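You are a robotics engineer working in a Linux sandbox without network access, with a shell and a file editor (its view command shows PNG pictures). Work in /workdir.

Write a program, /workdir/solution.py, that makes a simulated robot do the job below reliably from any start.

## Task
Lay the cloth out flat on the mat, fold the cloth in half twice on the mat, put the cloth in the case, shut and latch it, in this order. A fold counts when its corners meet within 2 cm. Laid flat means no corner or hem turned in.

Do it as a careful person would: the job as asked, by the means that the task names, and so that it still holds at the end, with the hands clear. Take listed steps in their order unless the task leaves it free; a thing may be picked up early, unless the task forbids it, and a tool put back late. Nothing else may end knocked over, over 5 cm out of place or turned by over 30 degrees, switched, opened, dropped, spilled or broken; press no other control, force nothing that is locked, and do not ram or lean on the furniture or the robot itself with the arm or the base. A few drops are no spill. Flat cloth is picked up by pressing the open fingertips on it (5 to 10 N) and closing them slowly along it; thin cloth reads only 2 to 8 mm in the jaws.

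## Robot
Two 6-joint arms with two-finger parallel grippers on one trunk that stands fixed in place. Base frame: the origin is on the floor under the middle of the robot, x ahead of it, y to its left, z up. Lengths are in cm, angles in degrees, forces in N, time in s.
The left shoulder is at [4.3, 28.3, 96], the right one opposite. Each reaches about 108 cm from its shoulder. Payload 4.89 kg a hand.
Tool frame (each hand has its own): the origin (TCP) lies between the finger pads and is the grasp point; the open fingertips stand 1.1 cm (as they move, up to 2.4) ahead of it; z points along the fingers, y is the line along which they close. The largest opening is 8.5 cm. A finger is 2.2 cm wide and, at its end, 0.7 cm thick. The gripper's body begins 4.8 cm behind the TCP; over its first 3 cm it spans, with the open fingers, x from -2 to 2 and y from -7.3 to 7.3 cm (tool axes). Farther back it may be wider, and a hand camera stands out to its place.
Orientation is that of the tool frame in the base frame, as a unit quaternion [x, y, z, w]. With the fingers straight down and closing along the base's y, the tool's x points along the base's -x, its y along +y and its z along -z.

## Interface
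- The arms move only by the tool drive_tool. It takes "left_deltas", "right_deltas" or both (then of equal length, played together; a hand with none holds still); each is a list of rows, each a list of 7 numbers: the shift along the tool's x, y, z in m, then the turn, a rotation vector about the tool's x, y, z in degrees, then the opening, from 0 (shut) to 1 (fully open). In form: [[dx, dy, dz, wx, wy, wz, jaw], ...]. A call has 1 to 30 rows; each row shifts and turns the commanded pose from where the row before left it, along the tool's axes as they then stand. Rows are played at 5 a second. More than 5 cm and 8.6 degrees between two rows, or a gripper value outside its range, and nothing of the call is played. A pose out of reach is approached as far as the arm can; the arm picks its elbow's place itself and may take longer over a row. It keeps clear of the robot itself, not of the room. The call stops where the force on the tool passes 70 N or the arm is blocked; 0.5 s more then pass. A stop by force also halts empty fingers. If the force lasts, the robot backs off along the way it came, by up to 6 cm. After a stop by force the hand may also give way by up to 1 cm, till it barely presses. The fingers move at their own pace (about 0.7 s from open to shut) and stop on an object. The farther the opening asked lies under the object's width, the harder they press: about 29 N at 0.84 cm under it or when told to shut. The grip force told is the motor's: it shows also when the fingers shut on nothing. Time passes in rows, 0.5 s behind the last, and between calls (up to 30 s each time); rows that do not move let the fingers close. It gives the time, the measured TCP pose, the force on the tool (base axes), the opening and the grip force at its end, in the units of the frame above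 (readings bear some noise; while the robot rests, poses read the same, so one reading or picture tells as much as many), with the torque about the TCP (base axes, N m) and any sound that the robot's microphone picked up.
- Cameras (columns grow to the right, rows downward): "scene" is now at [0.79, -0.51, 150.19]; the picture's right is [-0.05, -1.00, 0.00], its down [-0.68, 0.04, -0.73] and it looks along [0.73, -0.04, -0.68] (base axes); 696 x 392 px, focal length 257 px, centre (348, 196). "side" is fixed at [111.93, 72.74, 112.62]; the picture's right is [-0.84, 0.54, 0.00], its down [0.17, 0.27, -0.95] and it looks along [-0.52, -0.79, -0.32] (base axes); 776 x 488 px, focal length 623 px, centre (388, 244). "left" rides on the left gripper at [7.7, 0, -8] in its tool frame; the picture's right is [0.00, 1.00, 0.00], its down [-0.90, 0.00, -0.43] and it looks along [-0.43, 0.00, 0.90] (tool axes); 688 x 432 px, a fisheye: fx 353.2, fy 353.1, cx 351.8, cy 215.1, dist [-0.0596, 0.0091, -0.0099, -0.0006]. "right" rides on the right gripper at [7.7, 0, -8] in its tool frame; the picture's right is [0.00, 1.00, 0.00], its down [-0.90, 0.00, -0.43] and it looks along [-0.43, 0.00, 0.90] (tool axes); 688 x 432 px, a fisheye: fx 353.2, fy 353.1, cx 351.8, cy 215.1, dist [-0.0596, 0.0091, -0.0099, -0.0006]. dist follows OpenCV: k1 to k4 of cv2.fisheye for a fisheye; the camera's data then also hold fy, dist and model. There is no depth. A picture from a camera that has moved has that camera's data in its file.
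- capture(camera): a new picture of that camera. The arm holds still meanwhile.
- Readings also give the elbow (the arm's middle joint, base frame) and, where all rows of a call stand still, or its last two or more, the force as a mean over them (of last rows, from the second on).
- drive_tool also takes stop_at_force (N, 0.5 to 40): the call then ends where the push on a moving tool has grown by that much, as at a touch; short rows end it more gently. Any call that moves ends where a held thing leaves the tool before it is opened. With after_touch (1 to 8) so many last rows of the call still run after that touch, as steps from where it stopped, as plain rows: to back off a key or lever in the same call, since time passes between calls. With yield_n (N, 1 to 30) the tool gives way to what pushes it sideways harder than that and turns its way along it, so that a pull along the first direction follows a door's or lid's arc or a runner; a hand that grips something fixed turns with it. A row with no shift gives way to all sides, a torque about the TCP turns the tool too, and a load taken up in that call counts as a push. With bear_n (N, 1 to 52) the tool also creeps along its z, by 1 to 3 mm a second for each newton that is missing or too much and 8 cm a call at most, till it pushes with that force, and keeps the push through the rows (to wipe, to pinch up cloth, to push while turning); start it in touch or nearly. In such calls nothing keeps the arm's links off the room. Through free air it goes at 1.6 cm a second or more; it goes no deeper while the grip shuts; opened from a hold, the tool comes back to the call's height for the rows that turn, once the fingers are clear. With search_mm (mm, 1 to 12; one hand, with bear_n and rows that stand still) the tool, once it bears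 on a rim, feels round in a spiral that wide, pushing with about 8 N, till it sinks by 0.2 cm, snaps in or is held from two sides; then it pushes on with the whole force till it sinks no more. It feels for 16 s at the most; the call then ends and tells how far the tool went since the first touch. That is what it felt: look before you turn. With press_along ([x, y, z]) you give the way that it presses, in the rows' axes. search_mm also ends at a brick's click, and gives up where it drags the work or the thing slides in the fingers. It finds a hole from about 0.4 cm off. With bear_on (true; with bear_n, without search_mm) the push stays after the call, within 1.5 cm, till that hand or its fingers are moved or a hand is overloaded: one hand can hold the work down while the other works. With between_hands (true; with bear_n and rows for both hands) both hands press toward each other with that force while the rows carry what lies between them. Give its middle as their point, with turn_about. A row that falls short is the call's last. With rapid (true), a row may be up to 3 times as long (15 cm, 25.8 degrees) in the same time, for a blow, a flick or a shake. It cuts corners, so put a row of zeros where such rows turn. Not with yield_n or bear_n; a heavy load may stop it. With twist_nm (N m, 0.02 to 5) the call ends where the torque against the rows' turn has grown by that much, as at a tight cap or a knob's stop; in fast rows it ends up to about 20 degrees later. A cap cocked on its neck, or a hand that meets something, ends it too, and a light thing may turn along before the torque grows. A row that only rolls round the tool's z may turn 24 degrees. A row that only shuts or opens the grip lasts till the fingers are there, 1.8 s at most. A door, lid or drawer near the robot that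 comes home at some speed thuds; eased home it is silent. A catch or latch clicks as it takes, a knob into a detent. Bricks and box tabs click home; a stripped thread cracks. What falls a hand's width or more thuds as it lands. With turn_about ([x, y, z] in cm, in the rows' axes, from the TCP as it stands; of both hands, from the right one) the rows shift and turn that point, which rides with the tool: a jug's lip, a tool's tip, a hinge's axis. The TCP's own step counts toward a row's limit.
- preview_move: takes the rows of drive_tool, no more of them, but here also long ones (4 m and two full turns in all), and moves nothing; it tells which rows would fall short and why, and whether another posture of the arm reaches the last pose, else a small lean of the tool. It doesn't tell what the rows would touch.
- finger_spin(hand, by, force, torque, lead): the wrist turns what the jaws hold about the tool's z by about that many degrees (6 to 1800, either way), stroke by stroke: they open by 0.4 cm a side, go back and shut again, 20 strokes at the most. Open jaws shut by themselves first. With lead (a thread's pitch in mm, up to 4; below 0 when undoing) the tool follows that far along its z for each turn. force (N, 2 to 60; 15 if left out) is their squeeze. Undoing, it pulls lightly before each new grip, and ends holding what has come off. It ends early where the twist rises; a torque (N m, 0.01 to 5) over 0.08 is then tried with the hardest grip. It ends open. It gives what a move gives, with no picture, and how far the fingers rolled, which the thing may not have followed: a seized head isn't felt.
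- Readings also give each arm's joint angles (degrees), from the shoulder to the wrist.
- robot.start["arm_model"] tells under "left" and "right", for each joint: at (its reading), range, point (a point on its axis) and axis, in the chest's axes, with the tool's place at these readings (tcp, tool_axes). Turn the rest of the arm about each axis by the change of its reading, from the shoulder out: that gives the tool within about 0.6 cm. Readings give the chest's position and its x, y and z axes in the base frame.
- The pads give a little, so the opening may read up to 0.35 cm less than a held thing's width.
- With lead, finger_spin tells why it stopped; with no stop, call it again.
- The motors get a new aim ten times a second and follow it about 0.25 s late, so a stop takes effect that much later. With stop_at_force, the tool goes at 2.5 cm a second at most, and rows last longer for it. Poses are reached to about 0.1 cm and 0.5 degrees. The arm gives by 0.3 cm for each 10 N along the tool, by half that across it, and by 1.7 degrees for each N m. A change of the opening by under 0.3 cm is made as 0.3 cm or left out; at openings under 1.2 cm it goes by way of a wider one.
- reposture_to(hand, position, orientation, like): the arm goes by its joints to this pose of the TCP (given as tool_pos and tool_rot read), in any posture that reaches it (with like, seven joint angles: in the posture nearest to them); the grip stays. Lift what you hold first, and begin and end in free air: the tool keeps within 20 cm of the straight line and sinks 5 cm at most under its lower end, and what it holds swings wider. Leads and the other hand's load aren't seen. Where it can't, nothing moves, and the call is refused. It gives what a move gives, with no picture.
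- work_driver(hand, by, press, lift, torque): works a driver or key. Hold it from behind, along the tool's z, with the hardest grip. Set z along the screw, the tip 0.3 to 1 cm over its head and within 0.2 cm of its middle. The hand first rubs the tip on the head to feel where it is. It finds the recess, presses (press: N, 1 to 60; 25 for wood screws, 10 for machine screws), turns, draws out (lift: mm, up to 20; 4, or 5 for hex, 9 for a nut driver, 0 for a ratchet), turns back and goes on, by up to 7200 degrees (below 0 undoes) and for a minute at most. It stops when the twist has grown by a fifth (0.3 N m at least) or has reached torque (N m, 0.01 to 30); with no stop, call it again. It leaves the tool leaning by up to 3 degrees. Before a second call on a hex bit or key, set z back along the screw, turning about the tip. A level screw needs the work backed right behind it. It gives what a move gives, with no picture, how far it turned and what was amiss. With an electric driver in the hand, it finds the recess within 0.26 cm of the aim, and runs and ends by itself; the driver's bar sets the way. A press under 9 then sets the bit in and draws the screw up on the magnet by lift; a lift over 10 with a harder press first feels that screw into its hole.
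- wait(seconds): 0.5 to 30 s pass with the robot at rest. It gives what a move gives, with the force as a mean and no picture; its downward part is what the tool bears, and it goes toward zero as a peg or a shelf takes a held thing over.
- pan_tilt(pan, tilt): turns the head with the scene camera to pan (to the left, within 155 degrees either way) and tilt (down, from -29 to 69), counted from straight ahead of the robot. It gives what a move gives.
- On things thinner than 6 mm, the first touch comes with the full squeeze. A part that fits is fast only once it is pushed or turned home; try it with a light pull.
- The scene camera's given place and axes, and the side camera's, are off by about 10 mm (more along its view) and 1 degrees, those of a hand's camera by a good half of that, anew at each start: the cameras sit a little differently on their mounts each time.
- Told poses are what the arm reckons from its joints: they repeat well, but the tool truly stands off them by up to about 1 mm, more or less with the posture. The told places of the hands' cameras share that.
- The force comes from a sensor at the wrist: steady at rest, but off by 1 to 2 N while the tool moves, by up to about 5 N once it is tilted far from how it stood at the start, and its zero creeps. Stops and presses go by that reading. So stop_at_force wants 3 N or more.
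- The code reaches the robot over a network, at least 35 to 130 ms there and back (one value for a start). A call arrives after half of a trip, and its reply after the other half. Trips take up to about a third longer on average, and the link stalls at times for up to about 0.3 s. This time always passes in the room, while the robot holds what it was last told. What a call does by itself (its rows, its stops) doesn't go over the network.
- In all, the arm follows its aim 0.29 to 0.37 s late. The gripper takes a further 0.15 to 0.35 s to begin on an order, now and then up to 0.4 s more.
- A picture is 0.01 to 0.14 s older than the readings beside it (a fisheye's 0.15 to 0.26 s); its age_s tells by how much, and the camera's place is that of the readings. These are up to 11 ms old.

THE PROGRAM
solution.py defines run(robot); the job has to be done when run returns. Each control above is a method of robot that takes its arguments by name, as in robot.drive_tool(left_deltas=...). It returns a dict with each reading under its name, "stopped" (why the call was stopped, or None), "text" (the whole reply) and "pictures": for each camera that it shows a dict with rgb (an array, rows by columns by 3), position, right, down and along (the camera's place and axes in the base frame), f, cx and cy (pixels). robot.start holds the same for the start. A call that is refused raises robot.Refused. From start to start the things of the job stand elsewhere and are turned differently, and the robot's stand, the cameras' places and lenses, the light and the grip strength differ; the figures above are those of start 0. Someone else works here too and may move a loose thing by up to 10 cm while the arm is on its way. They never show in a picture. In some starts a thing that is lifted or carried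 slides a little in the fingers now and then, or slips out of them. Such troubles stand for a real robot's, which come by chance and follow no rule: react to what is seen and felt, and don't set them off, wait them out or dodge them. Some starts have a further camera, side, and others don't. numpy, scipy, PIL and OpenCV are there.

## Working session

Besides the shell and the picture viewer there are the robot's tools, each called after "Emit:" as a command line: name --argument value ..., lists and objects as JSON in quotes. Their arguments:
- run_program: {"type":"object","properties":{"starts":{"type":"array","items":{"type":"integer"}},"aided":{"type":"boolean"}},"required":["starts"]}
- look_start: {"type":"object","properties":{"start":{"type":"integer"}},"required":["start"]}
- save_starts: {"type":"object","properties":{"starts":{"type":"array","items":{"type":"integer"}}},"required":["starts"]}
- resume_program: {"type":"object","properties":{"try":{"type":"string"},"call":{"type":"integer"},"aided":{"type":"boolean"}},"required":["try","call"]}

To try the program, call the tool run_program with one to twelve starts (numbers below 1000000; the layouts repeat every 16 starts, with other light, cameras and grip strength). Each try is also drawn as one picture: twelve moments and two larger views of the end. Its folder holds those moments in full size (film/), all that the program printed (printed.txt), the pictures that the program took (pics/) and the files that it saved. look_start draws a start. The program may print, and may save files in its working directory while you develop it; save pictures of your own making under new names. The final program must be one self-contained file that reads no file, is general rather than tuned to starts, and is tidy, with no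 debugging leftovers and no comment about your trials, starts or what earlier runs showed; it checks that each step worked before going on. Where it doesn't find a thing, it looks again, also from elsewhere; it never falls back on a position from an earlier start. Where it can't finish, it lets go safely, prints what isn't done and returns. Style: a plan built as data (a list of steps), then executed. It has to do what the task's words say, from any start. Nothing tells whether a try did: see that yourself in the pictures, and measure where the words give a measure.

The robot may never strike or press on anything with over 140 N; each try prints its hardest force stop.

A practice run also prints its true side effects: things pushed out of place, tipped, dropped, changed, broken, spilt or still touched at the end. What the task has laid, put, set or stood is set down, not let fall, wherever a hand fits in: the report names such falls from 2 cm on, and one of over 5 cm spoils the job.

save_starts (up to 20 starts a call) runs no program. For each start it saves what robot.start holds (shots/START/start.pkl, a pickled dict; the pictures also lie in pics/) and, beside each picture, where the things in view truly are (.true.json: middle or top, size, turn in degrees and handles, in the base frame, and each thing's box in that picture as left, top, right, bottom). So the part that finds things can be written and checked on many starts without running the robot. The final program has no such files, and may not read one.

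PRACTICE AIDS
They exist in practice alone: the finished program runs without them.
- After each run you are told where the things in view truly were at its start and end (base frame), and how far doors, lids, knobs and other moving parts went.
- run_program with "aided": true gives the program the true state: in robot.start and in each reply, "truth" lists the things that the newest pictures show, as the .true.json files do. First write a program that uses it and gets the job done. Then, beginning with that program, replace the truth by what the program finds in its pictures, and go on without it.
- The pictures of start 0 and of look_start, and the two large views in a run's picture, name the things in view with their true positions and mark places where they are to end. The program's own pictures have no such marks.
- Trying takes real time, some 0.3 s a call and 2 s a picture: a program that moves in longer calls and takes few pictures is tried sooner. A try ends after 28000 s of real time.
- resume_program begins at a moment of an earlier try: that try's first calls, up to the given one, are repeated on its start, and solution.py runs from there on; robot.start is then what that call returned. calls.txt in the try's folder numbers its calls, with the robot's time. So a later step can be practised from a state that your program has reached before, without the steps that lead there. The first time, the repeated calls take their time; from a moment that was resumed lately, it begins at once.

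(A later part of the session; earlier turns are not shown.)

```bash
cd /workdir/dev; cat p3_vision.py p4_survey.py
```

```text
# ---------------------------------------------------------------- pictures

UNSEEN, OTHER_THING, TABLE, MAT, YELLOW, TEAL = range(6)


def chroma(rgb):
    """Red and blue against green as log ratios, and the brightness."""
    light = cv2.GaussianBlur(np.asarray(rgb, np.float32), (0, 0), 0.8) + 6
    ratios = np.log(light[..., ::2] / light[..., 1:2])
    return ratios, light.max(axis=2)


def colour_cast(view):
    """How a camera tints the brown table top."""
    ratios, brightness = chroma(view.picture["rgb"])
    top = Grid((92, 0), (56, 100), 1.0)
    samples = view.from_above(top, TABLE_GUESS, ratios)[view.from_above(top, TABLE_GUESS, brightness) > 35]
    samples = samples[(samples[:, 1] > -0.6) & (samples[:, 0] - samples[:, 1] > 0.1) & (samples[:, 0] > -0.1)]
    if len(samples) < 300:
        return None
    centre = np.median(samples, axis=0)
    for _ in range(3):
        gaps = np.linalg.norm(samples - centre, axis=1)
        centre = np.median(samples[gaps <= np.median(gaps)], axis=0)
    return centre - (0.19, -0.23)


def classify(rgb, cast):
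    ratios, brightness = chroma(rgb)
    red, blue = np.moveaxis(ratios - cast, 2, 0)
    kinds = np.full(red.shape, OTHER_THING, np.uint8)
    lit = brightness > 28
    kinds[lit & (red - blue > 0.25) & (red > 0.08)] = TABLE
    kinds[lit & (blue - red > 0.12) & (blue > 0.06)] = MAT
    kinds[lit & (red < -0.42) & (blue < 0.14)] = TEAL
    kinds[lit & (blue < -0.45) & (red > -0.15) & (red < 0.1 - 0.45 * blue)] = YELLOW
    return kinds


def grown(mask, cells):
    disc = cv2.getStructuringElement(cv2.MORPH_ELLIPSE, (2 * cells + 1,) * 2)
    return cv2.dilate(mask.astype(np.uint8), disc) > 0


def largest_patch(mask):
    count, labels, stats, _ = cv2.connectedComponentsWithStats(mask.astype(np.uint8))
    if count < 2:
        return np.zeros(mask.shape, bool)
    return labels == 1 + np.argmax(stats[1:, cv2.CC_STAT_AREA])


def outline(mask):
    """The outer boundary of the largest patch, as (row, column) pairs."""
    contours, _ = cv2.findContours(mask.astype(np.uint8), cv2.RETR_EXTERNAL, cv2.CHAIN_APPROX_NONE)
    if not contours:
        return np.zeros((0, 2), int)
    return max(contours, key=cv2.contourArea)[:, 0, ::-1]


class Grid:
    """A window of square cells on the table; rows run along x and columns along y."""

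    def __init__(self, centre, size, cell):
        self.cell = cell
        self.origin = np.asarray(centre[:2]) - np.asarray(size) / 2
        shape = np.round(np.broadcast_to(size, 2) / cell).astype(int)
        self.points = self.place(np.moveaxis(np.indices(shape), 0, 2))

    def place(self, cells):
        return self.origin + np.asarray(cells) * self.cell


class View:
    """A picture, with the kind of thing in each pixel and the camera's corrected place."""

    def __init__(self, camera, picture, tool_axes=None):
        self.camera, self.picture, self.tool_axes = camera, picture, tool_axes
        self.kinds = None
        self.focal = np.array([picture["f"], picture.get("fy", picture["f"])])
        self.middle = np.array([picture["cx"], picture["cy"]])
        self.fisheye = np.array(picture["dist"]) if picture.get("model") == "fisheye" else None
        self.mount(np.zeros(6))

    def mount(self, error):
        """Correct for a hand camera's shift and turn on its mount."""
        self.position = np.array(self.picture["position"], float)
        self.axes = np.column_stack([self.picture[name] for name in ("right", "down", "along")])
        if self.tool_axes is not None:
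            self.position += self.tool_axes @ error[:3]
            self.axes = self.axes @ Rotation.from_rotvec(error[3:], degrees=True).as_matrix()

    def pixels(self, points):
        local = (points - self.position) @ self.axes
        radius = np.maximum(np.linalg.norm(local[..., :2], axis=-1), 1e-9)
        angle = np.minimum(np.arctan2(radius, local[..., 2]), 1.25)
        if self.fisheye is None:
            reach = np.tan(angle)
        else:
            reach = angle * np.polyval([*self.fisheye[::-1], 1], angle ** 2)
        return self.middle + self.focal * local[..., :2] * (reach / radius)[..., None]

    def rays(self, pixels):
        flat = (np.asarray(pixels, float) - self.middle) / self.focal
        if self.fisheye is not None:
            flat = cv2.fisheye.undistortPoints(flat[None], np.eye(3), self.fisheye)[0]
        return np.column_stack([flat, np.ones(len(flat))]) @ self.axes.T

    def shadow(self, rays, z):
        """Where rays from the camera meet the level z."""
        return self.position[:2] + rays[:, :2] * ((z - self.position[2]) / rays[:, 2])[:, None]

    def from_above(self, grid, z, layer=None):
        """What the camera sees in each cell of a grid at level z."""
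        points = np.dstack([grid.points, np.full(grid.points.shape[:2], z)])
        where = self.pixels(points).astype(np.float32)
        return cv2.remap(self.kinds if layer is None else layer, where, None, cv2.INTER_NEAREST)


class Eyes:
    """The cameras, with what has been learnt of their tint and their mounts."""

    def __init__(self, robot, hands):
        self.robot, self.hands = robot, hands
        self.cast = {}
        self.error = {camera: np.zeros(6) for camera in (*HANDS, "scene")}

    def look(self, *cameras):
        self.hands.wait()
        views = []
        for camera in cameras:
            picture = self.robot.capture(camera=camera)["pictures"][camera]
            view = View(camera, picture, self.hands.frame(camera)[1] if camera in HANDS else None)
            view.mount(self.error[camera])
            if self.cast.get(camera) is None:
                self.cast[camera] = colour_cast(view)
            view.kinds = classify(picture["rgb"], 0 if self.cast[camera] is None else self.cast[camera])
            DBG.view(view)  #DBG
            views.append(view)
        return views


# ---------------------------------------------------------------- the mat

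@dataclass
class Mat:
    centre: np.ndarray
    yaw: float
    size: np.ndarray
    z: float

    def local(self, points):
        ahead = heading(self.yaw)
        return (points - self.centre) @ np.column_stack([ahead, across(ahead)])

    def place(self, x, y):
        ahead = heading(self.yaw)
        return self.centre + x * ahead + y * across(ahead)

    def overhang(self, points):
        return (np.abs(self.local(points)) - self.size / 2).max(axis=-1)


def spot_mat(view):
    """The mat's rough place in the head camera's picture, or None."""
    grid = Grid((88, 0), (70, 160), 0.5)
    blue = view.from_above(grid, TABLE_GUESS) == MAT
    blue = largest_patch(cv2.morphologyEx(blue.astype(np.uint8), cv2.MORPH_OPEN, np.ones((5, 5))))
    if blue.sum() * grid.cell ** 2 < 350:
        return None
    centre, size, yaw = cv2.minAreaRect(grid.points[blue].astype(np.float32))
    return Mat(np.array(centre), wrap(yaw, 90), np.full(2, max(size)), TABLE_GUESS)


def mat_edge_pixels(view, mat):
    """Pixels on the boundary between the mat and the bare table."""
    ratios, _ = chroma(view.picture["rgb"])
    blueness = ratios[..., 1] - ratios[..., 0]
    is_mat, is_table = view.kinds == MAT, view.kinds == TABLE
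    if not is_mat.any() or not is_table.any():
        return np.zeros((0, 2))
    level = (np.median(blueness[is_mat]) + np.median(blueness[is_table])) / 2
    bluer = blueness > level
    solid = [~grown(~mask, 2) for mask in (is_mat, is_table, view.kinds == OTHER_THING)]
    edge = bluer & grown(~bluer, 1) & grown(solid[0], 5) & grown(solid[1], 6)
    edge &= ~grown(solid[2] | (view.kinds >= YELLOW), 6)
    pixels = np.argwhere(edge)[::3, ::-1].astype(float)
    if len(pixels):
        pixels = pixels[np.abs(mat.overhang(view.shadow(view.rays(pixels), mat.z))) < 6]
    return pixels


def calibrate(views, mat):
    """Fit the mat and both hand cameras' mount errors to the mat's edges in many views."""
    edges = [(view, mat_edge_pixels(view, mat)) for view in views]
    edges = [(view, pixels) for view, pixels in edges if len(pixels) > 30]
    if any(sum(view.camera == hand for view, _ in edges) < 3 for hand in HANDS):
        raise Trouble("the mat's edges do not show in enough pictures")

    def unpack(values):
        return Mat(values[:2], values[2], values[3:5], mat.z), dict(zip(HANDS, values[5:].reshape(2, 6)))

    def misfit(values):
        fitted, errors = unpack(values)
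        gaps = [0.3 * values[5:]]
        for view, pixels in edges:
            view.mount(errors[view.camera])
            gaps.append(fitted.overhang(view.shadow(view.rays(pixels), mat.z)))
        return np.concatenate(gaps)

    values = np.concatenate([mat.centre, [mat.yaw], mat.size, np.zeros(12)])
    for scale in (1.0, 0.15):
        fit = least_squares(misfit, values, loss="cauchy", f_scale=scale, max_nfev=25)
        values = fit.x
    DBG.log("calib", np.round(values, 2), "med", np.round(np.median(np.abs(fit.fun)), 3), [len(p) for _, p in edges])  #DBG
    if np.median(np.abs(fit.fun)) > 0.2:
        raise Trouble("the pictures of the mat do not agree")
    return unpack(values)


# ---------------------------------------------------------------- the case

CASE_HALF = 9.3                # half the outer width of the square box
CASE_HEIGHT = 5.8
HINGE_BACK = 9.5               # hinge axis behind the box's middle
LID_LENGTH = 18.9
LID_OPEN = 112.0
LATCH_FRONT = 9.9              # latch pivot ahead of the box's middle
LATCH_HEIGHT = 3.8
LATCH_LENGTH = 2.5
LATCH_OPEN = 75.0


@dataclass
class Case:
    centre: np.ndarray
    yaw: float                 # the way that its latch faces
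    z: float
    lid: float = LID_OPEN

    def place(self, front, left=0.0, up=0.0):
        ahead = heading(self.yaw)
        return np.append(self.centre + front * ahead + left * across(ahead), self.z + up)

    def on_lid(self, out, left=0.0, above=0.0, angle=None):
        """A point so far out from the hinge and so far off the lid's outer face."""
        c, s = heading(self.lid if angle is None else angle)
        return self.place(out * c - above * s - HINGE_BACK, left, CASE_HEIGHT + out * s + above * c)

    def box_corners(self):
        return np.array([self.place(a * CASE_HALF, b * CASE_HALF, up)
                         for a in (-1, 1) for b in (-1, 1) for up in (0, CASE_HEIGHT)])

    def lid_corners(self):
        return np.array([self.on_lid(out, side * CASE_HALF, above)
                         for out in (0, LID_LENGTH) for side in (-1, 1) for above in (0, 0.25)])

    def lid_surface(self):
        """Points all over the lid, to keep the arm clear of."""
        return np.array([self.on_lid(out, left) for out in np.linspace(0, LID_LENGTH + 1, 9)
                         for left in np.linspace(-CASE_HALF, CASE_HALF, 9)])


def case_outline(view):
    """Rays to the case's outline, but for the stretches where something hides it."""
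    teal = largest_patch(cv2.morphologyEx((view.kinds == TEAL).astype(np.uint8), cv2.MORPH_CLOSE, np.ones((7, 7))))
    cells = outline(teal)[::3]
    dark = np.asarray(view.picture["rgb"]).max(axis=2) < 62
    hidden = (view.kinds == YELLOW) | ~grown(~(dark & (view.kinds == OTHER_THING)), 2)
    hidden[[0, -1]] = hidden[:, [0, -1]] = True
    cells = cells[~grown(hidden, 7)[tuple(cells.T)]]
    rays = view.rays(cells[:, ::-1]) if len(cells) > 20 else np.zeros((0, 3))
    return rays[rays[:, 2] < -0.3 * np.linalg.norm(rays, axis=1)]


def case_misfit(case, outlines):
    """How far each point of the seen outlines lies from the outline that this case would have."""
    parts = case.box_corners(), case.lid_corners()
    gaps = []
    for view, rays in outlines:
        points = view.shadow(rays, case.z)
        gap = np.min([outside_hull(points, view.shadow(part - view.position, case.z)) for part in parts], axis=0)
        gaps.append(gap * rays[:, 2] / np.linalg.norm(rays, axis=1))
    return np.concatenate(gaps)


def fit_case(views, guesses, free_lid=False):
    """The case whose outline suits the views best, and the share of outline that it explains."""
    outlines = [(view, case_outline(view)) for view in views]
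    outlines = [(view, rays) for view, rays in outlines if len(rays) > 20]
    if not outlines:
        return guesses[0], 0.0

    def refine(guess, scale):
        def unpack(values):
            return replace(guess, centre=values[:2], yaw=values[2], lid=values[3] if free_lid else guess.lid)

        start = [*guess.centre, guess.yaw] + [guess.lid] * free_lid
        fit = least_squares(lambda values: case_misfit(unpack(values), outlines), start, loss="cauchy",
                            f_scale=scale, max_nfev=15, x_scale=[1, 1, 4, 4][:len(start)])
        return unpack(fit.x), float(np.mean(np.abs(fit.fun) < 0.5))

    return max((refine(refine(guess, 2.0)[0], 0.3) for guess in guesses), key=lambda result: result[1])


def spot_case(view, z):
    """The rough middle of the case in the head camera's picture, or None."""
    grid = Grid((88, 0), (70, 180), 0.5)
    teal = largest_patch(view.from_above(grid, z + CASE_HEIGHT / 2) == TEAL)
    if teal.sum() * grid.cell ** 2 < 80:
        return None
    points = grid.points[teal]
    span = np.linalg.norm(points - view.position[:2], axis=1)
    return points[span < span.min() + 22].mean(axis=0)


# ---------------------------------------------------------------- the job

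class Job:
    """The robot and what it knows of the table."""

    def __init__(self, robot):
        self.robot = robot
        self.hands = Hands(robot)
        self.eyes = Eyes(robot, self.hands)
        self.mat = None
        self.case = None
        self.home = None       # where the case belongs
        self.side = 27.0       # the cloth's side, measured anew once it lies flat
        self.shape = None      # the cloth as last seen, as long as it has not been touched

    @property
    def safe_z(self):
        """A height at which the fingertips pass over the open lid."""
        return (self.mat.z if self.mat else TABLE_GUESS) + 29

    def rise(self, *hands):
        z = self.safe_z
        low = {hand: at_height(self.hands.pose(hand), z) for hand in hands if self.hands.pose(hand)[2] < z - 0.5}
        if low:
            self.hands.go(low)

    def travel(self, goals, openings=None):
        """Bring hands to their goals by way of the safe height."""
        routes = {hand: [at_height(step, max(step[2], self.safe_z)) for step in (self.hands.pose(hand), goal)] + [goal]
                  for hand, goal in goals.items()}
        self.hands.go(routes, openings=openings)

    def rest_pose(self, hand):
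        return pose((52, 36 * SIDE[hand]), self.safe_z + 6)

    def rest(self, *hands):
        away = [hand for hand in hands if distance(self.hands.pose(hand), self.rest_pose(hand)) > 2]
        if away:
            self.travel({hand: self.rest_pose(hand) for hand in away})

    def view_pose(self, point, height, yaw=0.0, lean=0.0):
        """A pose from which a point on the table shows in the part of the picture free of fingers."""
        back = (height + 10) * np.tan(np.radians(13 + lean)) - 7.7
        return pose(point - back * heading(yaw), self.mat.z + height, yaw, lean * heading(yaw))


def head_views(job):
    """Pictures of the head camera, each in another direction."""
    for pan, tilt in ((0, 42), (-20, 45), (20, 45), (0, 55)):
        job.robot.pan_tilt(pan=pan, tilt=tilt)
        yield job.eyes.look("scene")[0]


def survey_mat(job):
    """Find the mat, feel its height and calibrate the hand cameras on it."""
    hands = job.hands
    job.rest(*HANDS)
    hands.set_opening(dict.fromkeys(HANDS, 0))
    hands.wait(1)
    hands.empty = {hand: hands.width(hand) for hand in HANDS}
    hands.set_opening(dict.fromkeys(HANDS, FULL_OPENING))
    job.mat = next(filter(None, map(spot_mat, head_views(job))), None)
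    if job.mat is None:
        raise Trouble("the mat is nowhere to be seen")
    views = []
    for hand in HANDS:
        for height, yaw, lean in ((40, 0, 0), (33, -75, 12), (30, 45, -5), (29, -25, 25)):
            job.travel({hand: job.view_pose(job.mat.centre, height, yaw * SIDE[hand], lean)})
            views += job.eyes.look(hand)
        job.rest(hand)

    grid = Grid(job.mat.centre, 24, 0.5)
    bare = views[0].from_above(grid, job.mat.z) == MAT
    room = np.minimum(cv2.distanceTransform(bare.astype(np.uint8), cv2.DIST_L2, 3) * grid.cell, 6)
    room -= 0.1 * np.linalg.norm(grid.points - job.mat.place(-10, 8), axis=2)
    spot = grid.place(np.unravel_index(np.argmax(room), room.shape))
    job.travel({"left": pose(spot, job.mat.z + 3)}, {"left": 1.5})
    if not hands.touch({"left": shifted(hands.pose("left"), z=-7)}):
        raise Trouble("the mat was not felt")
    job.mat.z = hands.pose("left")[2]
    job.travel({"left": job.rest_pose("left")}, {"left": FULL_OPENING})
    job.mat, errors = calibrate(views, job.mat)
    job.eyes.error.update(errors)


def find_case(job, free_lid=False):
    """Look at the case from two sides with the right hand's camera; search anew if it has gone."""
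    def look_near(point):
        views = []
        for sideways, yaw in ((9, -25), (-7, 20)):
            job.travel({"right": job.view_pose(point + (0, sideways), 44, yaw, 4)}, {"right": FULL_OPENING})
            views += job.eyes.look("right")
        return views

    def places():
        if job.case:
            yield job.case.centre
        job.rest(*HANDS)
        for view in head_views(job):
            yield spot_case(view, job.mat.z)

    for point in places():
        if point is None:
            continue
        views = look_near(point)
        case, share = fit_case(views, [job.case], free_lid) if job.case else (None, 0)
        if share < 0.7:
            lids = (LID_OPEN, 50, 0) if free_lid else (LID_OPEN,)
            guesses = [Case(point, yaw, job.mat.z - 0.1, lid) for yaw in range(0, 360, 45) for lid in lids]
            case, share = fit_case(views, guesses, free_lid)
        DBG.log("case", case, round(share, 2), "TRUE", DBG.truth.get("case"), DBG.truth.get("case lid", {}).get("now"))  #DBG
        if share > 0.6:
            job.case = case
            return views
    raise Trouble("the case is nowhere to be seen")
```

```bash
cd /workdir/dev; cat p5_shape.py p6_grips.py
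```

```text
# ---------------------------------------------------------------- the cloth as it is seen

class Shape:
    """The cloth's silhouette at one level, as all given views agree on it."""

    def __init__(self, job, views, grid, z=None):
        self.grid, self.views = grid, views
        z = z or job.mat.z + 0.2
        kinds = np.array([view.from_above(grid, z) for view in views])
        for view, layer in zip(views, kinds):
            latch = job.case.place(LATCH_FRONT + 1.2, 0, LATCH_HEIGHT + 0.6)
            near = np.linalg.norm(grid.points - view.shadow(latch[None] - view.position, z), axis=2) < 3.8
            layer[near & (layer == YELLOW)] = UNSEEN
        self.bare = ((kinds == TABLE) | (kinds == MAT)).any(axis=0)
        yellow = (kinds == YELLOW).any(axis=0) & ~self.bare
        self.mask = largest_patch(~grown(~grown(yellow, 1), 1))
        self.contour = grid.place(outline(self.mask))
        self.points = grid.points[self.mask]
        self.area = len(self.points) * grid.cell ** 2

    @property
    def middle(self):
        return self.points.mean(axis=0)

    def inward(self, point, radius=4.0):
        """From a point of the outline into the cloth."""
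        return unit(self.points[np.linalg.norm(self.points - point, axis=1) < radius].mean(axis=0) - point)

    def angles(self, radius):
        """The angle that the cloth fills round each point of the outline."""
        cells = int(round(radius / self.grid.cell))
        disc = cv2.getStructuringElement(cv2.MORPH_ELLIPSE, (2 * cells + 1,) * 2).astype(np.float32)
        filled = cv2.filter2D((~self.bare | self.mask).astype(np.float32), -1, disc / disc.sum())
        return 360 * filled[tuple(outline(self.mask).T)]

    def tips(self):
        """The outline's jutting points, the sharpest first."""
        if not self.area:
            return []
        score = self.angles(1.5) + self.angles(4.5)
        tips = []
        for index in np.argsort(score):
            if score[index] < 300 and all(distance(self.contour[index], tip) > 4 for tip in tips):
                tips.append(self.contour[index])
        return tips

    def tip_near(self, point, within):
        """The jutting point that is nearest to a given one, or None."""
        tips = [tip for tip in self.tips() if distance(tip, point) < within]
        return min(tips, key=lambda tip: distance(tip, point), default=None)

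    def edge_near(self, point, inward):
        """Where a finger that passes the point on its way inward meets the cloth, or None."""
        offsets = self.points - point
        depths = offsets[np.abs(offsets @ across(inward)) < 1.1] @ inward
        depths = depths[np.abs(depths) < 4]
        return point + depths.min() * inward if len(depths) else None

    def squareness(self, corner):
        """How many degrees the outline round a corner is off a right angle."""
        index = np.argmin(np.linalg.norm(self.contour - corner, axis=1))
        return max(abs(self.angles(radius)[index] - 97) for radius in (2.0, 4.5))

    def box(self):
        """The corners of the smallest rectangle round the cloth: near left, far left, far right, near right."""
        centre, size, yaw = cv2.minAreaRect(self.contour.astype(np.float32))
        ahead = heading(wrap(yaw, 90))
        axes = np.array([ahead, across(ahead)])
        half = np.abs((self.contour - centre) @ axes.T).max(axis=0)
        return centre + np.array([(-1, 1), (1, 1), (1, -1), (-1, -1)]) * half @ axes

    def quad(self):
        """The points of the outline that reach farthest into the corners of its box."""
        box = self.box()
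        diagonals = [unit(box[i] - box[i - 1]) + unit(box[i] - box[i - 3]) for i in range(4)]
        return np.array([self.contour[np.argmax(self.contour @ way)] for way in diagonals])

    def corners(self):
        """Where straight lines along the four sides cross, in the order of the box."""
        box = self.box()
        lines = []
        for start, end in zip(box, np.roll(box, -1, axis=0)):
            along, length = unit(end - start), distance(start, end)
            way, out = (self.contour - start) @ along, (self.contour - start) @ across(along)
            own = (np.abs(way / length - 0.5) < 0.38) & (out > -4)
            slope, offset = np.polyfit(way[own], out[own], 1) if own.sum() > 5 else (0, 0)
            normal = across(along) - slope * along
            lines.append([*normal, normal @ start + offset])
        pairs = np.stack([lines, np.roll(lines, 1, axis=0)], axis=1)
        return np.linalg.solve(pairs[..., :2], pairs[..., 2:])[..., 0]

    def gaps(self, points):
        """How far each of the points is from the outline."""
        return np.array([np.linalg.norm(self.contour - point, axis=1).min() for point in points])


def side_lengths(corners):
    """The lengths of the left, far, right and near sides."""
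    return np.linalg.norm(corners - np.roll(corners, -1, axis=0), axis=1)


def look_at_cloth(job, point, hands=HANDS):
    """The cloth's shape, seen from two sides by the hands that are free."""
    views = []
    spots = {hand: [point + (-2, 13 * SIDE[hand])] for hand in hands}
    if len(hands) == 1:
        spots[hands[0]].append(point + (-4, 1 * SIDE[hands[0]]))
    for turn in range(3 - len(hands)):
        job.travel({hand: job.view_pose(spots[hand][turn], 36) for hand in hands}, dict.fromkeys(hands, FULL_OPENING))
        views += job.eyes.look(*hands)
    shape = Shape(job, views, Grid(point, (60, 76), 0.15))
    if shape.area < 50:
        raise Trouble("the cloth is not where it was")
    DBG.cloth("look"); DBG.log("area", round(shape.area))  #DBG
    DBG.top("look", Grid(shape.middle, 40, 0.12), job.mat.z, views, shape.tips(), [])  #DBG
    return shape


def current_shape(job):
    """The cloth's shape as last seen or, if that is out of date, found anew from the head camera on."""
    shape, job.shape = job.shape, None
    if shape:
        return shape
    job.rest(*HANDS)
    for view in head_views(job):
        rough = Shape(job, [view], Grid(job.mat.place(8, 0), (76, 130), 0.5))
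        if rough.area > 40:
            return look_at_cloth(job, rough.middle, HANDS if abs(rough.middle[1]) < 25 else
                                 ["left" if rough.middle[1] > 0 else "right"])
    raise Trouble("the cloth is nowhere to be seen")


def lies_flat(job, shape):
    """Whether the silhouette is a whole square on the mat, with no corner or hem turned in."""
    corners = shape.corners()
    sides = side_lengths(corners)
    diagonals = np.linalg.norm(corners[:2] - corners[2:], axis=1)
    DBG.log("flat?", sides, diagonals, "gaps", shape.gaps(corners), "hem", np.abs(outside_hull(shape.contour, corners)).max().round(2), "over", job.mat.overhang(shape.contour).max().round(1))  #DBG
    return (sides.min() > 0.8 * job.side and np.ptp(sides) < 1.2 and np.ptp(diagonals) < 2.0
            and shape.gaps(corners).max() < 0.8 and np.abs(outside_hull(shape.contour, corners)).max() < 0.9
            and job.mat.overhang(shape.contour).max() < 0)


def lies_folded(job, shape, folds):
    """Whether the silhouette is that of the square folded so often with its corners together."""
    corners = shape.corners()
    wanted = job.side / np.array([2, folds, 2, folds])
    excess = side_lengths(corners) - wanted
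    DBG.log("folded?", folds, excess, "gaps", shape.gaps(corners), "out", outside_hull(shape.contour, corners).max().round(2))  #DBG
    return (-1.5 < excess.min() and excess.max() < 1.6 and shape.gaps(corners).max() < 1.5
            and outside_hull(shape.contour, corners).max() < 1.3 and job.mat.overhang(shape.contour).max() < 0.5)


# ---------------------------------------------------------------- taking hold of the cloth

LAYER = 0.2                    # the cloth's thickness
SCOOP_DEPTH = 3.0              # how much of an edge is bent up into the jaws


class Grip:
    """How the fingers close on the lying cloth; they meet at a point, closing along a way.

    A pinch presses both fingertips on the cloth and takes its top layer alone.  A scoop sets
    one fingertip on the table outside an edge and slides it to the other, which waits on the
    cloth; the hand leans so that both touch, and all layers are bent up into the jaws.
    """

    def __init__(self, job, hand, point, way, width, layers=0, wanted_yaw=0.0):
        self.point, self.way, self.width, self.layers, self.z = point, way, width, layers, job.mat.z
        arm = job.hands.arm[hand]
        options = []
        for self.yaw in wrap(bearing(way) + np.array([90, -90])):
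            self.lean = np.zeros(2)
            leans = [arm.within_reach(self.stance(opening), heading(self.yaw)) - self.stance(opening)
                     for opening in (width, 0)]
            self.lean = max(leans, key=np.linalg.norm)[4:]
            if np.linalg.norm(self.lean) < 30 and arm.can_roll(self.stance(0)):
                options.append((abs(self.yaw - wanted_yaw), self.yaw, self.lean))
        if not options:
            raise Trouble(f"the cloth is out of the {hand} hand's reach")
        _, self.yaw, self.lean = min(options, key=lambda option: option[0])

    @classmethod
    def scoop(cls, job, hand, edge, inward, layers=1, wanted_yaw=0.0, depth=SCOOP_DEPTH):
        return cls(job, hand, edge + depth * inward, inward, depth + 0.7, layers, wanted_yaw)

    def stance(self, opening):
        """The hand's pose while the jaws are so far open."""
        retreat = tip_retreat(opening)
        if not self.layers:
            return pose(self.point, self.z - retreat, self.yaw, self.lean)
        tilt = min((self.layers * LAYER + 0.06) / (opening + FINGER), np.radians(10.5 + self.layers))
        return pose(self.point - (opening / 2 - retreat * tilt) * self.way,
                    self.z - retreat + (opening / 2 + FINGER) * tilt, self.yaw,
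                    self.lean + np.degrees(tilt) * self.way)


def look_closely(job, grips):
    """Bring the hands over their grips; give the silhouette that each one sees there."""
    above = {hand: shifted(grip.stance(grip.width), z=10) for hand, grip in grips.items()}
    openings = dict.fromkeys(grips, 7.0)
    if all(distance(job.hands.pose(hand)[:2], above[hand][:2]) < 6 for hand in grips):
        job.hands.go(above, openings=openings)
    else:
        job.travel(above, openings)
    views = dict(zip(grips, job.eyes.look(*grips)))
    return {hand: Shape(job, [views[hand]], Grid(grips[hand].point, 20, 0.1)) for hand in grips}


def close_grips(job, grips):
    """Press the fingertips down and close them slowly; tell whether all hands hold the cloth."""
    hands = job.hands
    first = {hand: grip.stance(grip.width) for hand, grip in grips.items()}
    hands.go({hand: [shifted(step, z=3.5), shifted(step, z=0.7)] for hand, step in first.items()},
             openings={hand: grip.width for hand, grip in grips.items()})
    hands.play({hand: [hands.pose(hand)] * 6 for hand in grips}, bear_n=10)
    DBG.log("  landed", [(np.round(hands.pose(k)[2] - first[k][2], 2), hands.reading[k + "_ft_torque"]) for k in grips])  #DBG
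    shares = [*np.linspace(1, 0, 13)[1:], 0, 0]
    tracks, openings = {}, {}
    for hand, grip in grips.items():
        sunk = hands.pose(hand)[2] - first[hand][2]
        sway = (0 if grip.layers else 0.06) * heading(grip.yaw)    # a row that stood still would wait for the jaws
        openings[hand] = [share * grip.width for share in shares]
        tracks[hand] = [shifted(grip.stance(opening), *(row % 2 * sway), z=sunk)
                        for row, opening in enumerate(openings[hand])]
    hands.play(tracks, openings, bear_n=10)
    hands.trace({hand: [shifted(hands.pose(hand), z=1.5)] for hand in grips}, 6)
    DBG.log("GRIP", [(k, g.layers, g.width, np.round(g.point, 1), hands.width(k), hands.holds(k)) for k, g in grips.items()])  #DBG
    return all(map(hands.holds, grips))


def put_back(job, grips):
    """Undo grips: open the fingers the way they closed, and lift them off."""
    shares = np.linspace(0, 1, 7)
    for hand, grip in grips.items():
        job.hands.go({hand: shifted(grip.stance(0), z=0.4)}, 8)
        press = {} if grip.layers else {"bear_n": 8}
        job.hands.play({hand: [shifted(grip.stance(share * grip.width), z=0.3) for share in shares]},
                       {hand: shares * grip.width}, **press)
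        job.hands.go({hand: shifted(job.hands.pose(hand), z=5)})


def clear_of_step(job, edge, inward):
    """Whether a scoop here stays clear of the mat's edge, which would stop the sliding finger."""
    corners = [edge + ahead * inward + aside * across(inward) for ahead in (-1.6, SCOOP_DEPTH) for aside in (-1.3, 1.3)]
    return len(set(job.mat.overhang(np.array(corners)) < 0)) == 1


def take_tip(job, hand, shape, tip, top_layer=False):
    """Take a jutting tip by a scoop or a pinch; after a miss, in another way."""
    wanted_yaw = -60 * SIDE[hand]

    def grip_at(tip, inward, inset):
        if inset is None and clear_of_step(job, tip, inward):
            return Grip.scoop(job, hand, tip, inward, 1.3, wanted_yaw)
        inset = inset or 2.8
        return Grip(job, hand, tip + inset * inward, across(inward), 1.35 * inset, 0, wanted_yaw)

    inward = shape.inward(tip)
    for inset in (3.3, 4.2, None) if top_layer else (None, 3.3, 4.2):
        close = look_closely(job, {hand: grip_at(tip, inward, inset)})[hand]
        DBG.top("close", close.grid, job.mat.z, close.views, [tip] + close.tips(), [])  #DBG
        seen = close.tip_near(tip, 3.0)
        tip = close.edge_near(tip, inward) if seen is None else seen
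        if tip is None:
            raise Trouble("the cloth's tip is no longer there")
        if close_grips(job, {hand: grip_at(tip, inward, inset)}):
            return
    raise Trouble("the fingers did not get hold of the cloth")


def take_edges(job, edges, plan_grip):
    """Take edges, given by a point and the way inward for each hand, where a close look shows them."""
    grips = {hand: plan_grip(hand, point, inward) for hand, (point, inward) in edges.items()}
    for hand, close in look_closely(job, grips).items():
        point, inward = edges[hand]
        seen = close.edge_near(point, inward)
        DBG.log("  edge", hand, np.round(point, 1), None if seen is None else np.round((seen - point) @ inward, 2))  #DBG
        if seen is None or distance(seen, point) > 1.5:
            DBG.top("lost", close.grid, job.mat.z, close.views, [point], [])  #DBG
            raise Trouble("the cloth's edge is no longer there")
        grips[hand] = plan_grip(hand, seen, inward)
    if not close_grips(job, grips):
        put_back(job, grips)
        raise Trouble("the fingers did not get hold of the cloth")
    return grips


def carry(job, routes, speed=15.0):
    """Move the cloth, and make sure that it is still held."""
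    job.hands.go(routes, speed)
    if not all(map(job.hands.holds, routes)):
        raise Rumpled("the cloth slipped out of the fingers")


def let_go(job, *hands):
    job.hands.set_opening(dict.fromkeys(hands, 3.0))
    job.hands.go({hand: shifted(job.hands.pose(hand), z=7) for hand in hands}, 10)


def slip_off(job, way, *hands):
    """Open the leaning hands a little and draw them off the laid edge, along a way."""
    job.hands.set_opening(dict.fromkeys(hands, 1.6))
    now = {hand: job.hands.pose(hand) for hand in hands}
    job.hands.go({hand: [shifted(step, *(4 * way), z=0.5), shifted(step, *(5 * way), z=5)]
                  for hand, step in now.items()}, 7)


def abreast(job, stations, span):
    """Routes for both hands side by side, through stations (x, y, height, lean) over the mat."""
    mat = job.mat
    return {hand: [pose(mat.place(x, y + SIDE[hand] * span / 2), mat.z + height, mat.yaw - 90 * SIDE[hand],
                        lean * heading(mat.yaw)) for x, y, height, lean in stations] for hand in HANDS}


def hang_abreast(job, station, span):
    """Lift the cloth by both hands and swing them side by side to a station."""
    now = {hand: job.hands.pose(hand) for hand in HANDS}
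    goal = {hand: route[0] for hand, route in abreast(job, [station], span).items()}
    line = (now["left"] - now["right"])[:2]
    routes = {hand: [] for hand in HANDS}
    for share in np.linspace(0, 1, 6)[1:]:
        steps = {hand: now[hand] + share * (goal[hand] - now[hand]) for hand in HANDS}
        middle = (steps["left"] + steps["right"])[:2] / 2
        half = heading(bearing(line) + share * wrap(job.mat.yaw + 90 - bearing(line))) / 2
        half *= (1 - share) * np.linalg.norm(line) + share * span
        for hand, step in steps.items():
            z = now[hand][2] + min(2 * share, 1) * (goal[hand][2] - now[hand][2])
            routes[hand].append(pose(middle + SIDE[hand] * half, z, step[3], step[4:]))
    carry(job, routes, 14)


def hand_span(job):
    return distance(job.hands.pose("left")[:2], job.hands.pose("right")[:2])
```

```bash
cd /workdir/dev; cat p7_spread.py p8_fold.py p9_case.py
```

```text
# ---------------------------------------------------------------- laying the cloth out

MARGIN = 2.0                   # from the mat's near edge to the laid cloth


def near_line(job):
    return MARGIN - job.mat.size[0] / 2


def trail_out(job):
    """Hang the cloth from the left hand and trail it toward the left; give its shape and far tip."""
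    hands, mat = job.hands, job.mat
    start, end = mat.place(-7, -5), mat.place(-7, 31)
    carry(job, {"left": [at_height(hands.pose("left"), mat.z + 28), pose(start, mat.z + 37, -90)]}, 18)
    hands.wait()
    carry(job, {"left": [pose(start + (0, 4), mat.z + 31, -90), pose(end - (0, 8), mat.z + 4, -90),
                         pose(end, mat.z + 1.5, -90)]}, 13)
    shape = look_at_cloth(job, end - (0, 27), ["right"])
    return shape, shape.contour[np.argmax(np.linalg.norm(shape.contour - end, axis=1))]


def lay_away(job, longest, drop):
    """Hang the cloth taut between both hands and trail it onto the mat, away from the robot."""
    hands = job.hands
    start, y = near_line(job) - 4.5, np.clip(-job.mat.centre[1], -3, 3)
    hang_abreast(job, (start, y, drop + 2, 0), min(hand_span(job), longest - 4))
    pull = np.append(across(heading(job.mat.yaw)), np.zeros(4)) * (longest - hand_span(job)) / 2
    hands.touch({hand: hands.pose(hand) + SIDE[hand] * pull for hand in HANDS}, 3.0)
    DBG.log("STRETCHED", round(hand_span(job), 1), hands.width("left"), hands.width("right")); DBG.photo(job)  #DBG
    end = near_line(job) + drop + 1
    carry(job, abreast(job, [(start + 3, y, drop - 4, 0), (end - 7, y, 4, 0), (end, y, 1.5, 0)], hand_span(job) - 0.5), 10)


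def open_up(job, shape):
    """From a heap to a cloth that lies open, with a free hem toward the robot.

    Trailed from any point, the cloth's far tip is a corner.  Held at both and trailed again,
    it shows a neighbour of that corner nearest to the robot.
    """
    hands = job.hands
    tip = (shape.tips() or [shape.contour[0]])[0]
    job.rest("right")
    for _ in range(4):
        take_tip(job, "left", shape, tip)
        shape, tip = trail_out(job)
        DBG.log("LENGTH", round(distance(tip, hands.pose("left")[:2]), 1))  #DBG
        if distance(tip, hands.pose("left")[:2]) > 0.95 * job.side:
            break
        job.rest("right")
        let_go(job, "left")
    else:
        raise Trouble("no corner of the cloth came free")
    take_tip(job, "right", shape, tip)
    lay_away(job, min(hand_span(job) + 4, 1.3 * job.side), 0.82 * job.side)
    let_go(job, "left")
    held = hands.pose("right")[:2]
    shape = look_at_cloth(job, held + (-10, 17), ["left"])
    if shape.area > 0.8 * job.side ** 2:
        let_go(job, "right")
        return
    take_tip(job, "left", shape, shape.contour[np.argmin(shape.contour[:, 0])], top_layer=True)
    lay_by_corners(job)


def lay_by_corners(job):
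    lay_away(job, job.side - 2, job.side - 2)
    let_go(job, *HANDS)


def free_hem(job, shape):
    """The left and right ends of a straight, whole hem that faces the robot, or None."""
    for left, right in sorted(((a, b) for a in shape.tips() for b in shape.tips() if a[1] > b[1]),
                              key=lambda ends: ends[0][0] + ends[1][0]):
        along = unit(left - right)
        if abs(distance(left, right) - job.side) > 1.8 or along[1] < 0.6 or (shape.middle - left) @ across(along) > 0:
            continue
        bulge = shape.gaps(np.linspace(left, right, 20)).max()
        DBG.log("hem?", np.round(left, 1), np.round(right, 1), round(bulge, 1), round(shape.squareness(left)), round(shape.squareness(right)))  #DBG
        if bulge < 2.0 and max(shape.squareness(left), shape.squareness(right)) < 25:
            return left, right
    return None


def hem_edges(left, right):
    """The places on a hem where the two hands take it."""
    along = unit(left - right)
    return {"left": (left - 3.0 * along, -across(along)), "right": (right + 3.0 * along, -across(along))}


def lay_by_hem(job, edges):
    """Scoop up a hem with both hands and trail the cloth onto the mat, toward the robot."""
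    take_edges(job, edges, lambda hand, point, inward: Grip.scoop(job, hand, point, inward, 1, -90 * SIDE[hand]))
    span, drop = hand_span(job) + 0.2, job.side - SCOOP_DEPTH
    end = near_line(job) + SCOOP_DEPTH - 0.3
    hang_abreast(job, (end + drop + 3, 0, drop + 2.5, 15), span)
    job.hands.wait()
    DBG.photo(job)  #DBG
    carry(job, abreast(job, [(end + drop, 0, drop - 3, 20), (end + 7, 0, 4.5, 42), (end, 0, 1.4, 48)], span), 9)
    slip_off(job, -heading(job.mat.yaw), *HANDS)


def spread_cloth(job):
    """Lay the cloth out flat on the mat."""
    shape = current_shape(job)
    for _ in range(8):
        if lies_flat(job, shape):
            job.side, job.shape = side_lengths(shape.corners()).mean(), shape
            return
        hem = free_hem(job, shape) if shape.area > 0.7 * job.side ** 2 else None
        if hem and all(clear_of_step(job, *edge) for edge in hem_edges(*hem).values()):
            lay_by_hem(job, hem_edges(*hem))
        elif shape.area > 0.7 * job.side ** 2:
            corners = shape.quad()
            take_tip(job, "left", shape, corners[0])
            take_tip(job, "right", shape, corners[3])
            lay_by_corners(job)
        else:
            open_up(job, shape)
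        shape = look_at_cloth(job, job.mat.place(-3, 0))
    raise Trouble("the cloth would not lie flat")


# ---------------------------------------------------------------- folding and stowing

def fold_first(job):
    """Lift the cloth by the middles of its side hems and trail it, hanging double, onto the mat."""
    shape = current_shape(job)
    if not lies_flat(job, shape):
        raise Rumpled("the cloth no longer lies flat")
    corners = shape.corners()
    middles = {"left": corners[:2].mean(axis=0), "right": corners[2:].mean(axis=0)}
    edges = {hand: (middles[hand], unit(middles[OTHER[hand]] - middles[hand])) for hand in HANDS}
    take_edges(job, edges, lambda hand, point, inward: Grip(
        job, hand, point + 1.7 * inward, across(inward), 5.6, 0, -90 * SIDE[hand]))
    DBG.cloth("pinched")  #DBG
    span, end, y = hand_span(job), near_line(job) + 2, -1.5
    drop = job.side / 2 - 0.7
    carry(job, {hand: at_height(job.hands.pose(hand), job.mat.z + drop) for hand in HANDS}, 8)
    hang_abreast(job, (end + drop + 2, y, drop, 0), span)
    job.hands.wait()
    carry(job, abreast(job, [(end + drop + 1, y, drop - 3, 0), (end + 5, y, 3, 25), (end, y, 1.2, 45)], span), 7)
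    slip_off(job, -heading(job.mat.yaw), *HANDS)
    job.shape = look_at_cloth(job, job.mat.place(end + 5, y))
    if not lies_folded(job, job.shape, 1):
        raise Rumpled("the first fold is not true")


def page_turn(job, grip, goal, final_lean):
    """The route that turns a scooped edge over and lays it at the goal."""
    way = unit(goal - grip.point)
    stations = ((0.06, 5, 0.0), (0.27, 8.5, 0.2), (0.54, 9, 0.5), (0.76, 6.5, 0.8), (0.94, 3.5, 0.96), (1, 1.6, 1))
    yaw = grip.yaw + wrap(bearing(way) - bearing(grip.way))
    return [pose(grip.point + share * (goal - grip.point), job.mat.z + height, yaw, -lean * final_lean * way)
            for share, height, lean in stations]


def fold_second(job):
    """Scoop up both layers at the strip's left end and turn them over onto its right end."""
    shape = current_shape(job)
    if not lies_folded(job, shape, 1):
        raise Rumpled("the cloth no longer lies folded")
    corners = shape.corners()
    start = corners[1] + job.side / 4 * unit(corners[0] - corners[1])
    end = corners[2] + job.side / 4 * unit(corners[3] - corners[2])
    inward = unit(end - start)
    hand = "right" if job.hands.arm["right"].slack(pose(start, job.mat.z, 0, 12 * inward)) > 1.0 else "left"
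    job.rest(OTHER[hand])
    grip = take_edges(job, {hand: (start, inward)},
                      lambda hand, point, inward: Grip.scoop(job, hand, point, inward, 2))[hand]
    DBG.cloth("scooped"); DBG.photo(job, hand)  #DBG
    routes = [page_turn(job, grip, end - (SCOOP_DEPTH - 0.3) * inward, lean) for lean in (50, 42, 34, 26)]
    route = next(filter(lambda route: job.hands.arm[hand].can_follow(route[1:]), routes), routes[-1])
    carry(job, {hand: route[:1]}, 7)
    DBG.photo(job, hand); DBG.cloth("raised")  #DBG
    carry(job, {hand: route[1:]}, 7)
    slip_off(job, inward, hand)
    job.shape = look_at_cloth(job, end - job.side / 4 * inward)
    if not lies_folded(job, job.shape, 2):
        raise Rumpled("the second fold is not true")


def stow_cloth(job):
    """Scoop up the folded cloth by its open edge and trail it into the case."""
    hands = job.hands
    shape = current_shape(job)
    if not lies_folded(job, shape, 2):
        raise Rumpled("the cloth no longer lies folded")
    corners = shape.corners()
    edge = corners[2:].mean(axis=0)
    inward = unit(corners[:2].mean(axis=0) - edge)
    job.rest("left")
    find_case(job)
    case = job.case
    grip = take_edges(job, {"right": (edge, inward)}, lambda hand, point, inward: Grip.scoop(
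        job, hand, point, inward, 4, depth=SCOOP_DEPTH + 0.4))["right"]
    DBG.cloth("scooped"); DBG.photo(job, "right")  #DBG
    drop = job.side / 2 - SCOOP_DEPTH
    yaw = wrap(case.yaw - 90, 180)

    def inside(front, height, lean=0.0):
        return pose(case.place(front), case.z + 0.4 + height, yaw, -lean * heading(case.yaw))

    lift = [pose(grip.point + ahead * inward, job.mat.z + height, grip.yaw) for ahead, height in
            ((1.5, 5), (5, drop - 1), (6, drop + 10))]
    carry(job, {"right": lift}, 8)
    DBG.cloth("hanging"); DBG.photo(job)  #DBG
    carry(job, {"right": [inside(2, drop + 10, 10), inside(-3, drop + 7, 10)]}, 12)
    check_case_in_place(job)
    end = job.side / 4 - SCOOP_DEPTH
    carry(job, {"right": [inside(-6.5, drop + 0.5, 12), inside(-4, drop - 1.2, 18), inside(end - 3, drop - 4.5, 22),
                          inside(end, 2.2, 20)]}, 6)
    DBG.photo(job)  #DBG
    hands.set_opening({"right": 2.0})
    hands.go({"right": [inside(end + 2, 6, 20), inside(end + 2, 11, 10)]}, 7)
    job.travel({"right": job.view_pose(case.centre, 30, yaw)}, {"right": FULL_OPENING})
    shape = Shape(job, job.eyes.look("right"), Grid(case.centre, 30, 0.15), case.z + 1.0)
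    DBG.cloth("stowed"); DBG.top("stowed", shape.grid, case.z + 1, shape.views, [], [case.box_corners()[[0, 2, 6, 4]]]); DBG.log("in case", shape.area, side_lengths(shape.corners()), outside_hull(shape.contour, case.box_corners()[:, :2]).max())  #DBG
    if shape.area < 0.15 * job.side ** 2 or outside_hull(shape.contour, case.box_corners()[:, :2]).max() > 0.5:
        raise Rumpled("the cloth does not lie in the case")


# ---------------------------------------------------------------- handling the case

def check_case_in_place(job):
    """Make sure with one picture that the case still stands where it was last seen."""
    view = job.eyes.look("right")[0]
    rays = case_outline(view)
    share = np.mean(np.abs(case_misfit(job.case, [(view, rays)])) < 0.8) if len(rays) > 20 else 0.0
    DBG.log("in place?", round(share, 2), len(rays))  #DBG
    if share < 0.5:
        DBG.save("moved", view.picture["rgb"][:, :, ::-1])  #DBG
        raise Trouble("the case has been moved")


def carrying_route(job, goal):
    """Poses of the right hand, on a side wall, that take the case from its place to a goal."""
    case, arm = job.case, job.hands.arm["right"]
    turn = wrap(goal.yaw - case.yaw)
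    options = []
    for turn in (turn, turn - np.copysign(360, turn)):
        shares = np.linspace(0, 1, 3 + int(abs(turn) / 15))
        cases = [replace(case, centre=case.centre + share * (goal.centre - case.centre), yaw=case.yaw + share * turn)
                 for share in shares]
        for wall in (-1, 1):
            for front, flip in ((-1.0, 180), (1.0, 0)):
                route = [pose(stage.place(front, wall * (CASE_HALF - 0.15)), case.z + 3.0,
                              wrap(case.yaw + flip) + share * turn) for stage, share in zip(cases, shares)]
                if arm.can_follow(route):
                    room = min(arm.clearance(shifted(step, z=up), stage.lid_surface())
                               for step, stage in zip(route, cases) for up in (0, 6, 12))
                    options.append((min(room, 3) - abs(turn) / 200, room, route))
    DBG.log("carry options", [round(o[1], 1) for o in options])  #DBG
    if not options or max(option[1] for option in options) < 0:
        return None
    return max(options, key=lambda option: option[0])[2]


def move_case(job, goal):
    """Carry the open case by a side wall, just clear of the table, and set it down at the goal."""
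    hands = job.hands
    for _ in range(4):
        if distance(job.case.centre, goal.centre) < 2.5 and abs(wrap(job.case.yaw - goal.yaw)) < 12:
            return
        halfway = replace(goal, yaw=job.case.yaw + wrap(goal.yaw - job.case.yaw) / 2)
        stage, route = next(((stage, route) for stage in (goal, halfway) if (route := carrying_route(job, stage))),
                            (None, None))
        if route is None:
            raise Trouble("the hand cannot take the case")
        job.travel({"right": shifted(route[0], z=9)}, {"right": 5.0})
        check_case_in_place(job)
        hands.go({"right": shifted(route[0], z=4)}, openings={"right": 3.0})
        if hands.touch({"right": route[0]}, 5.0):
            raise Trouble("the fingers met the case's rim")
        hands.set_opening({"right": 0})
        hands.go({"right": shifted(route[0], z=0.9)}, 4)
        if hands.holds("right"):
            hands.go({"right": [shifted(step, z=0.9) for step in route[1:]]}, 10)
            hands.go({"right": route[-1]}, 3)
            job.case = replace(job.case, centre=stage.centre, yaw=stage.yaw)
        hands.set_opening({"right": 3.0})
        find_case(job)
    raise Trouble("the case did not get to its place")


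def clear_mat(job):
    """Set the case aside, its lid turned away, so that the hands have room over the mat."""
    job.rest("left")
    find_case(job)
    job.home = job.home or job.case
    move_case(job, replace(job.case, centre=job.mat.place(-5, -45), yaw=job.mat.yaw + 90))


def return_case(job):
    """Put the case back where it stood."""
    job.rest("left")
    find_case(job, free_lid=True)
    move_case(job, job.home)


LID_GAP = 2.8                  # the jaws' opening round the lid


def lid_route(case, corner, swing, flip):
    """Poses with the jaws loosely round a front corner of the lid, from open to nearly shut.

    The hand leans ever more toward the given side, so that the lid rests on the lower finger.
    """
    outward = heading(case.yaw + corner * swing)
    route = []
    for angle in np.linspace(case.lid - 3.5, 3, 12):
        lean = np.radians(np.clip(92 - angle, 0, 48))
        along = np.append(-np.sin(lean) * outward, -np.cos(lean))
        spot = case.on_lid(LID_LENGTH - 1.4, corner * (CASE_HALF - 1.4), 0, angle)
        normal = case.on_lid(0, 0, 1, angle) - case.on_lid(0, 0, 0, angle)
        closing = unit(normal - (normal @ along) * along)
        axes = np.column_stack([np.cross(flip * closing, along), flip * closing, along])
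        route.append(pose_of(spot + closing * LID_GAP / 2 - TIP * along, axes))
    route = np.array(route)
    route[:, 3] = np.degrees(np.unwrap(np.radians(route[:, 3])))
    return [*route, shifted(route[-1], *(3.5 * outward))]


def shut_lid(job):
    """Tip the lid over and ease it down."""
    hands = job.hands
    find_case(job, free_lid=True)
    if job.case.lid > 70:
        routes = (lid_route(job.case, corner, swing, flip)
                  for swing in (0, 45, 90, 120) for corner in (-1, 1) for flip in (-1, 1))
        route = next(filter(hands.arm["right"].can_follow, routes), None)
        if route is None:
            raise Trouble("the lid is out of reach")
        job.travel({"right": shifted(route[0], z=5)}, {"right": LID_GAP})
        check_case_in_place(job)
        if hands.touch({"right": route[0]}):
            raise Trouble("the fingers met the lid's edge")
        hands.go({"right": route[1:-2]}, 10)
        hands.go({"right": route[-2:]}, 3)
        DBG.log("lid sounds", hands.heard("thud"))  #DBG
        job.case = replace(job.case, lid=0.0)
        find_case(job, free_lid=True)
    if job.case.lid > 5:
        raise Trouble("the lid is not shut")
    job.case = replace(job.case, lid=0.0)


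def latch_is_shut(job):
    """Whether, seen from above, the yellow latch lies flat against the case's front."""
    case = job.case
    point = case.place(LATCH_FRONT + 1)[:2]
    yaw = wrap(case.yaw - 90, 180)
    job.travel({"right": job.view_pose(point, 18, yaw)}, {"right": FULL_OPENING})
    view = job.eyes.look("right")[0]
    grid = Grid(point, 10, 0.1)
    yellow = grid.points[largest_patch(view.from_above(grid, case.z + LATCH_HEIGHT + 1) == YELLOW)]
    if len(yellow) < 50:
        raise Trouble("the latch is not where it was")
    reach = np.percentile((yellow - case.centre) @ heading(case.yaw), 99)
    DBG.log("latch reach", round(reach, 2), DBG.truth.get("case latch", {}).get("now")); DBG.top("latch", grid, case.z + LATCH_HEIGHT + 1, [view])  #DBG
    return reach < LATCH_FRONT + LATCH_LENGTH / 2


def shut_latch(job):
    """Sweep the shut fingers up along the latch's tip until it clicks home."""
    hands, arm = job.hands, job.hands.arm["right"]
    if latch_is_shut(job):
        return
    case = job.case
    yaw = wrap(case.yaw, 180)
    start = arm.within_reach(pose(case.place(LATCH_FRONT + LATCH_LENGTH + 2.4), case.z + 0.9, yaw), heading(yaw))
    start[:2] += 2 * np.radians(start[4:])
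    inward = -heading(case.yaw)
    job.travel({"right": shifted(start, *-inward, z=8)}, {"right": 0})
    check_case_in_place(job)
    hands.go({"right": [shifted(start, *-inward), start]}, 6)
    hands.trace({"right": [shifted(start, *(3.8 * inward), z=3.9)]}, 2)
    DBG.log("click", hands.heard("click"))  #DBG
    hands.go({"right": shifted(start, z=7)}, 8)
    find_case(job)
    if not latch_is_shut(job):
        raise Trouble("the latch did not take")


# ---------------------------------------------------------------- the plan

def withdraw(job):
    job.rest(*HANDS)


PLAN = [
    ("find the mat", survey_mat),
    ("make room on the mat", clear_mat),
    ("lay the cloth out flat", spread_cloth),
    ("fold the cloth once", fold_first),
    ("fold the cloth again", fold_second),
    ("put the cloth in the case", stow_cloth),
    ("put the case back", return_case),
    ("shut the lid", shut_lid),
    ("latch the lid", shut_latch),
    ("bring the hands clear", withdraw),
]
MOST_SETBACKS = 12


def release_safely(job):
    """Lower whatever is still held, let go and lift the hands clear."""
    hands = job.hands
    held = [hand for hand in HANDS if hands.holds(hand)]
    if held:
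        hands.touch({hand: at_height(hands.pose(hand), job.mat.z + 2.5) for hand in held}, 6.0)
    hands.set_opening({hand: max(hands.opening[hand], 3.0) for hand in HANDS})
    job.rise(*HANDS)


def execute(job, index=0):
    """Work through the plan; after a setback, go on from the step that mends it."""
    actions = [action for _, action in PLAN]
    setbacks = 0
    while index < len(PLAN):
        name, action = PLAN[index]
        DBG.state(job, str(index)); DBG.log("STEP", name)  #DBG
        if DBG.stop(index): return  #DBG
        try:
            action(job)
            index += 1
        except (Trouble, job.robot.Refused) as trouble:
            print(f"Setback in '{name}': {trouble}.")
            DBG.log("TROUBLE", trouble)  #DBG
            setbacks += 1
            if isinstance(trouble, Rumpled):
                index = actions.index(spread_cloth)
            try:
                release_safely(job)
            except (Trouble, job.robot.Refused) as further:
                print(f"While letting go: {further}.")
            if setbacks > MOST_SETBACKS:
                print("Not done: " + "; ".join(name for name, _ in PLAN[index:]) + ".")
                return
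            if DBG.give_up(setbacks): return  #DBG
    print("The cloth is folded and in the case, which is shut and latched.")


def run(robot):
    robot = DBG.wrap(robot)  #DBG
    execute(Job(robot))
```

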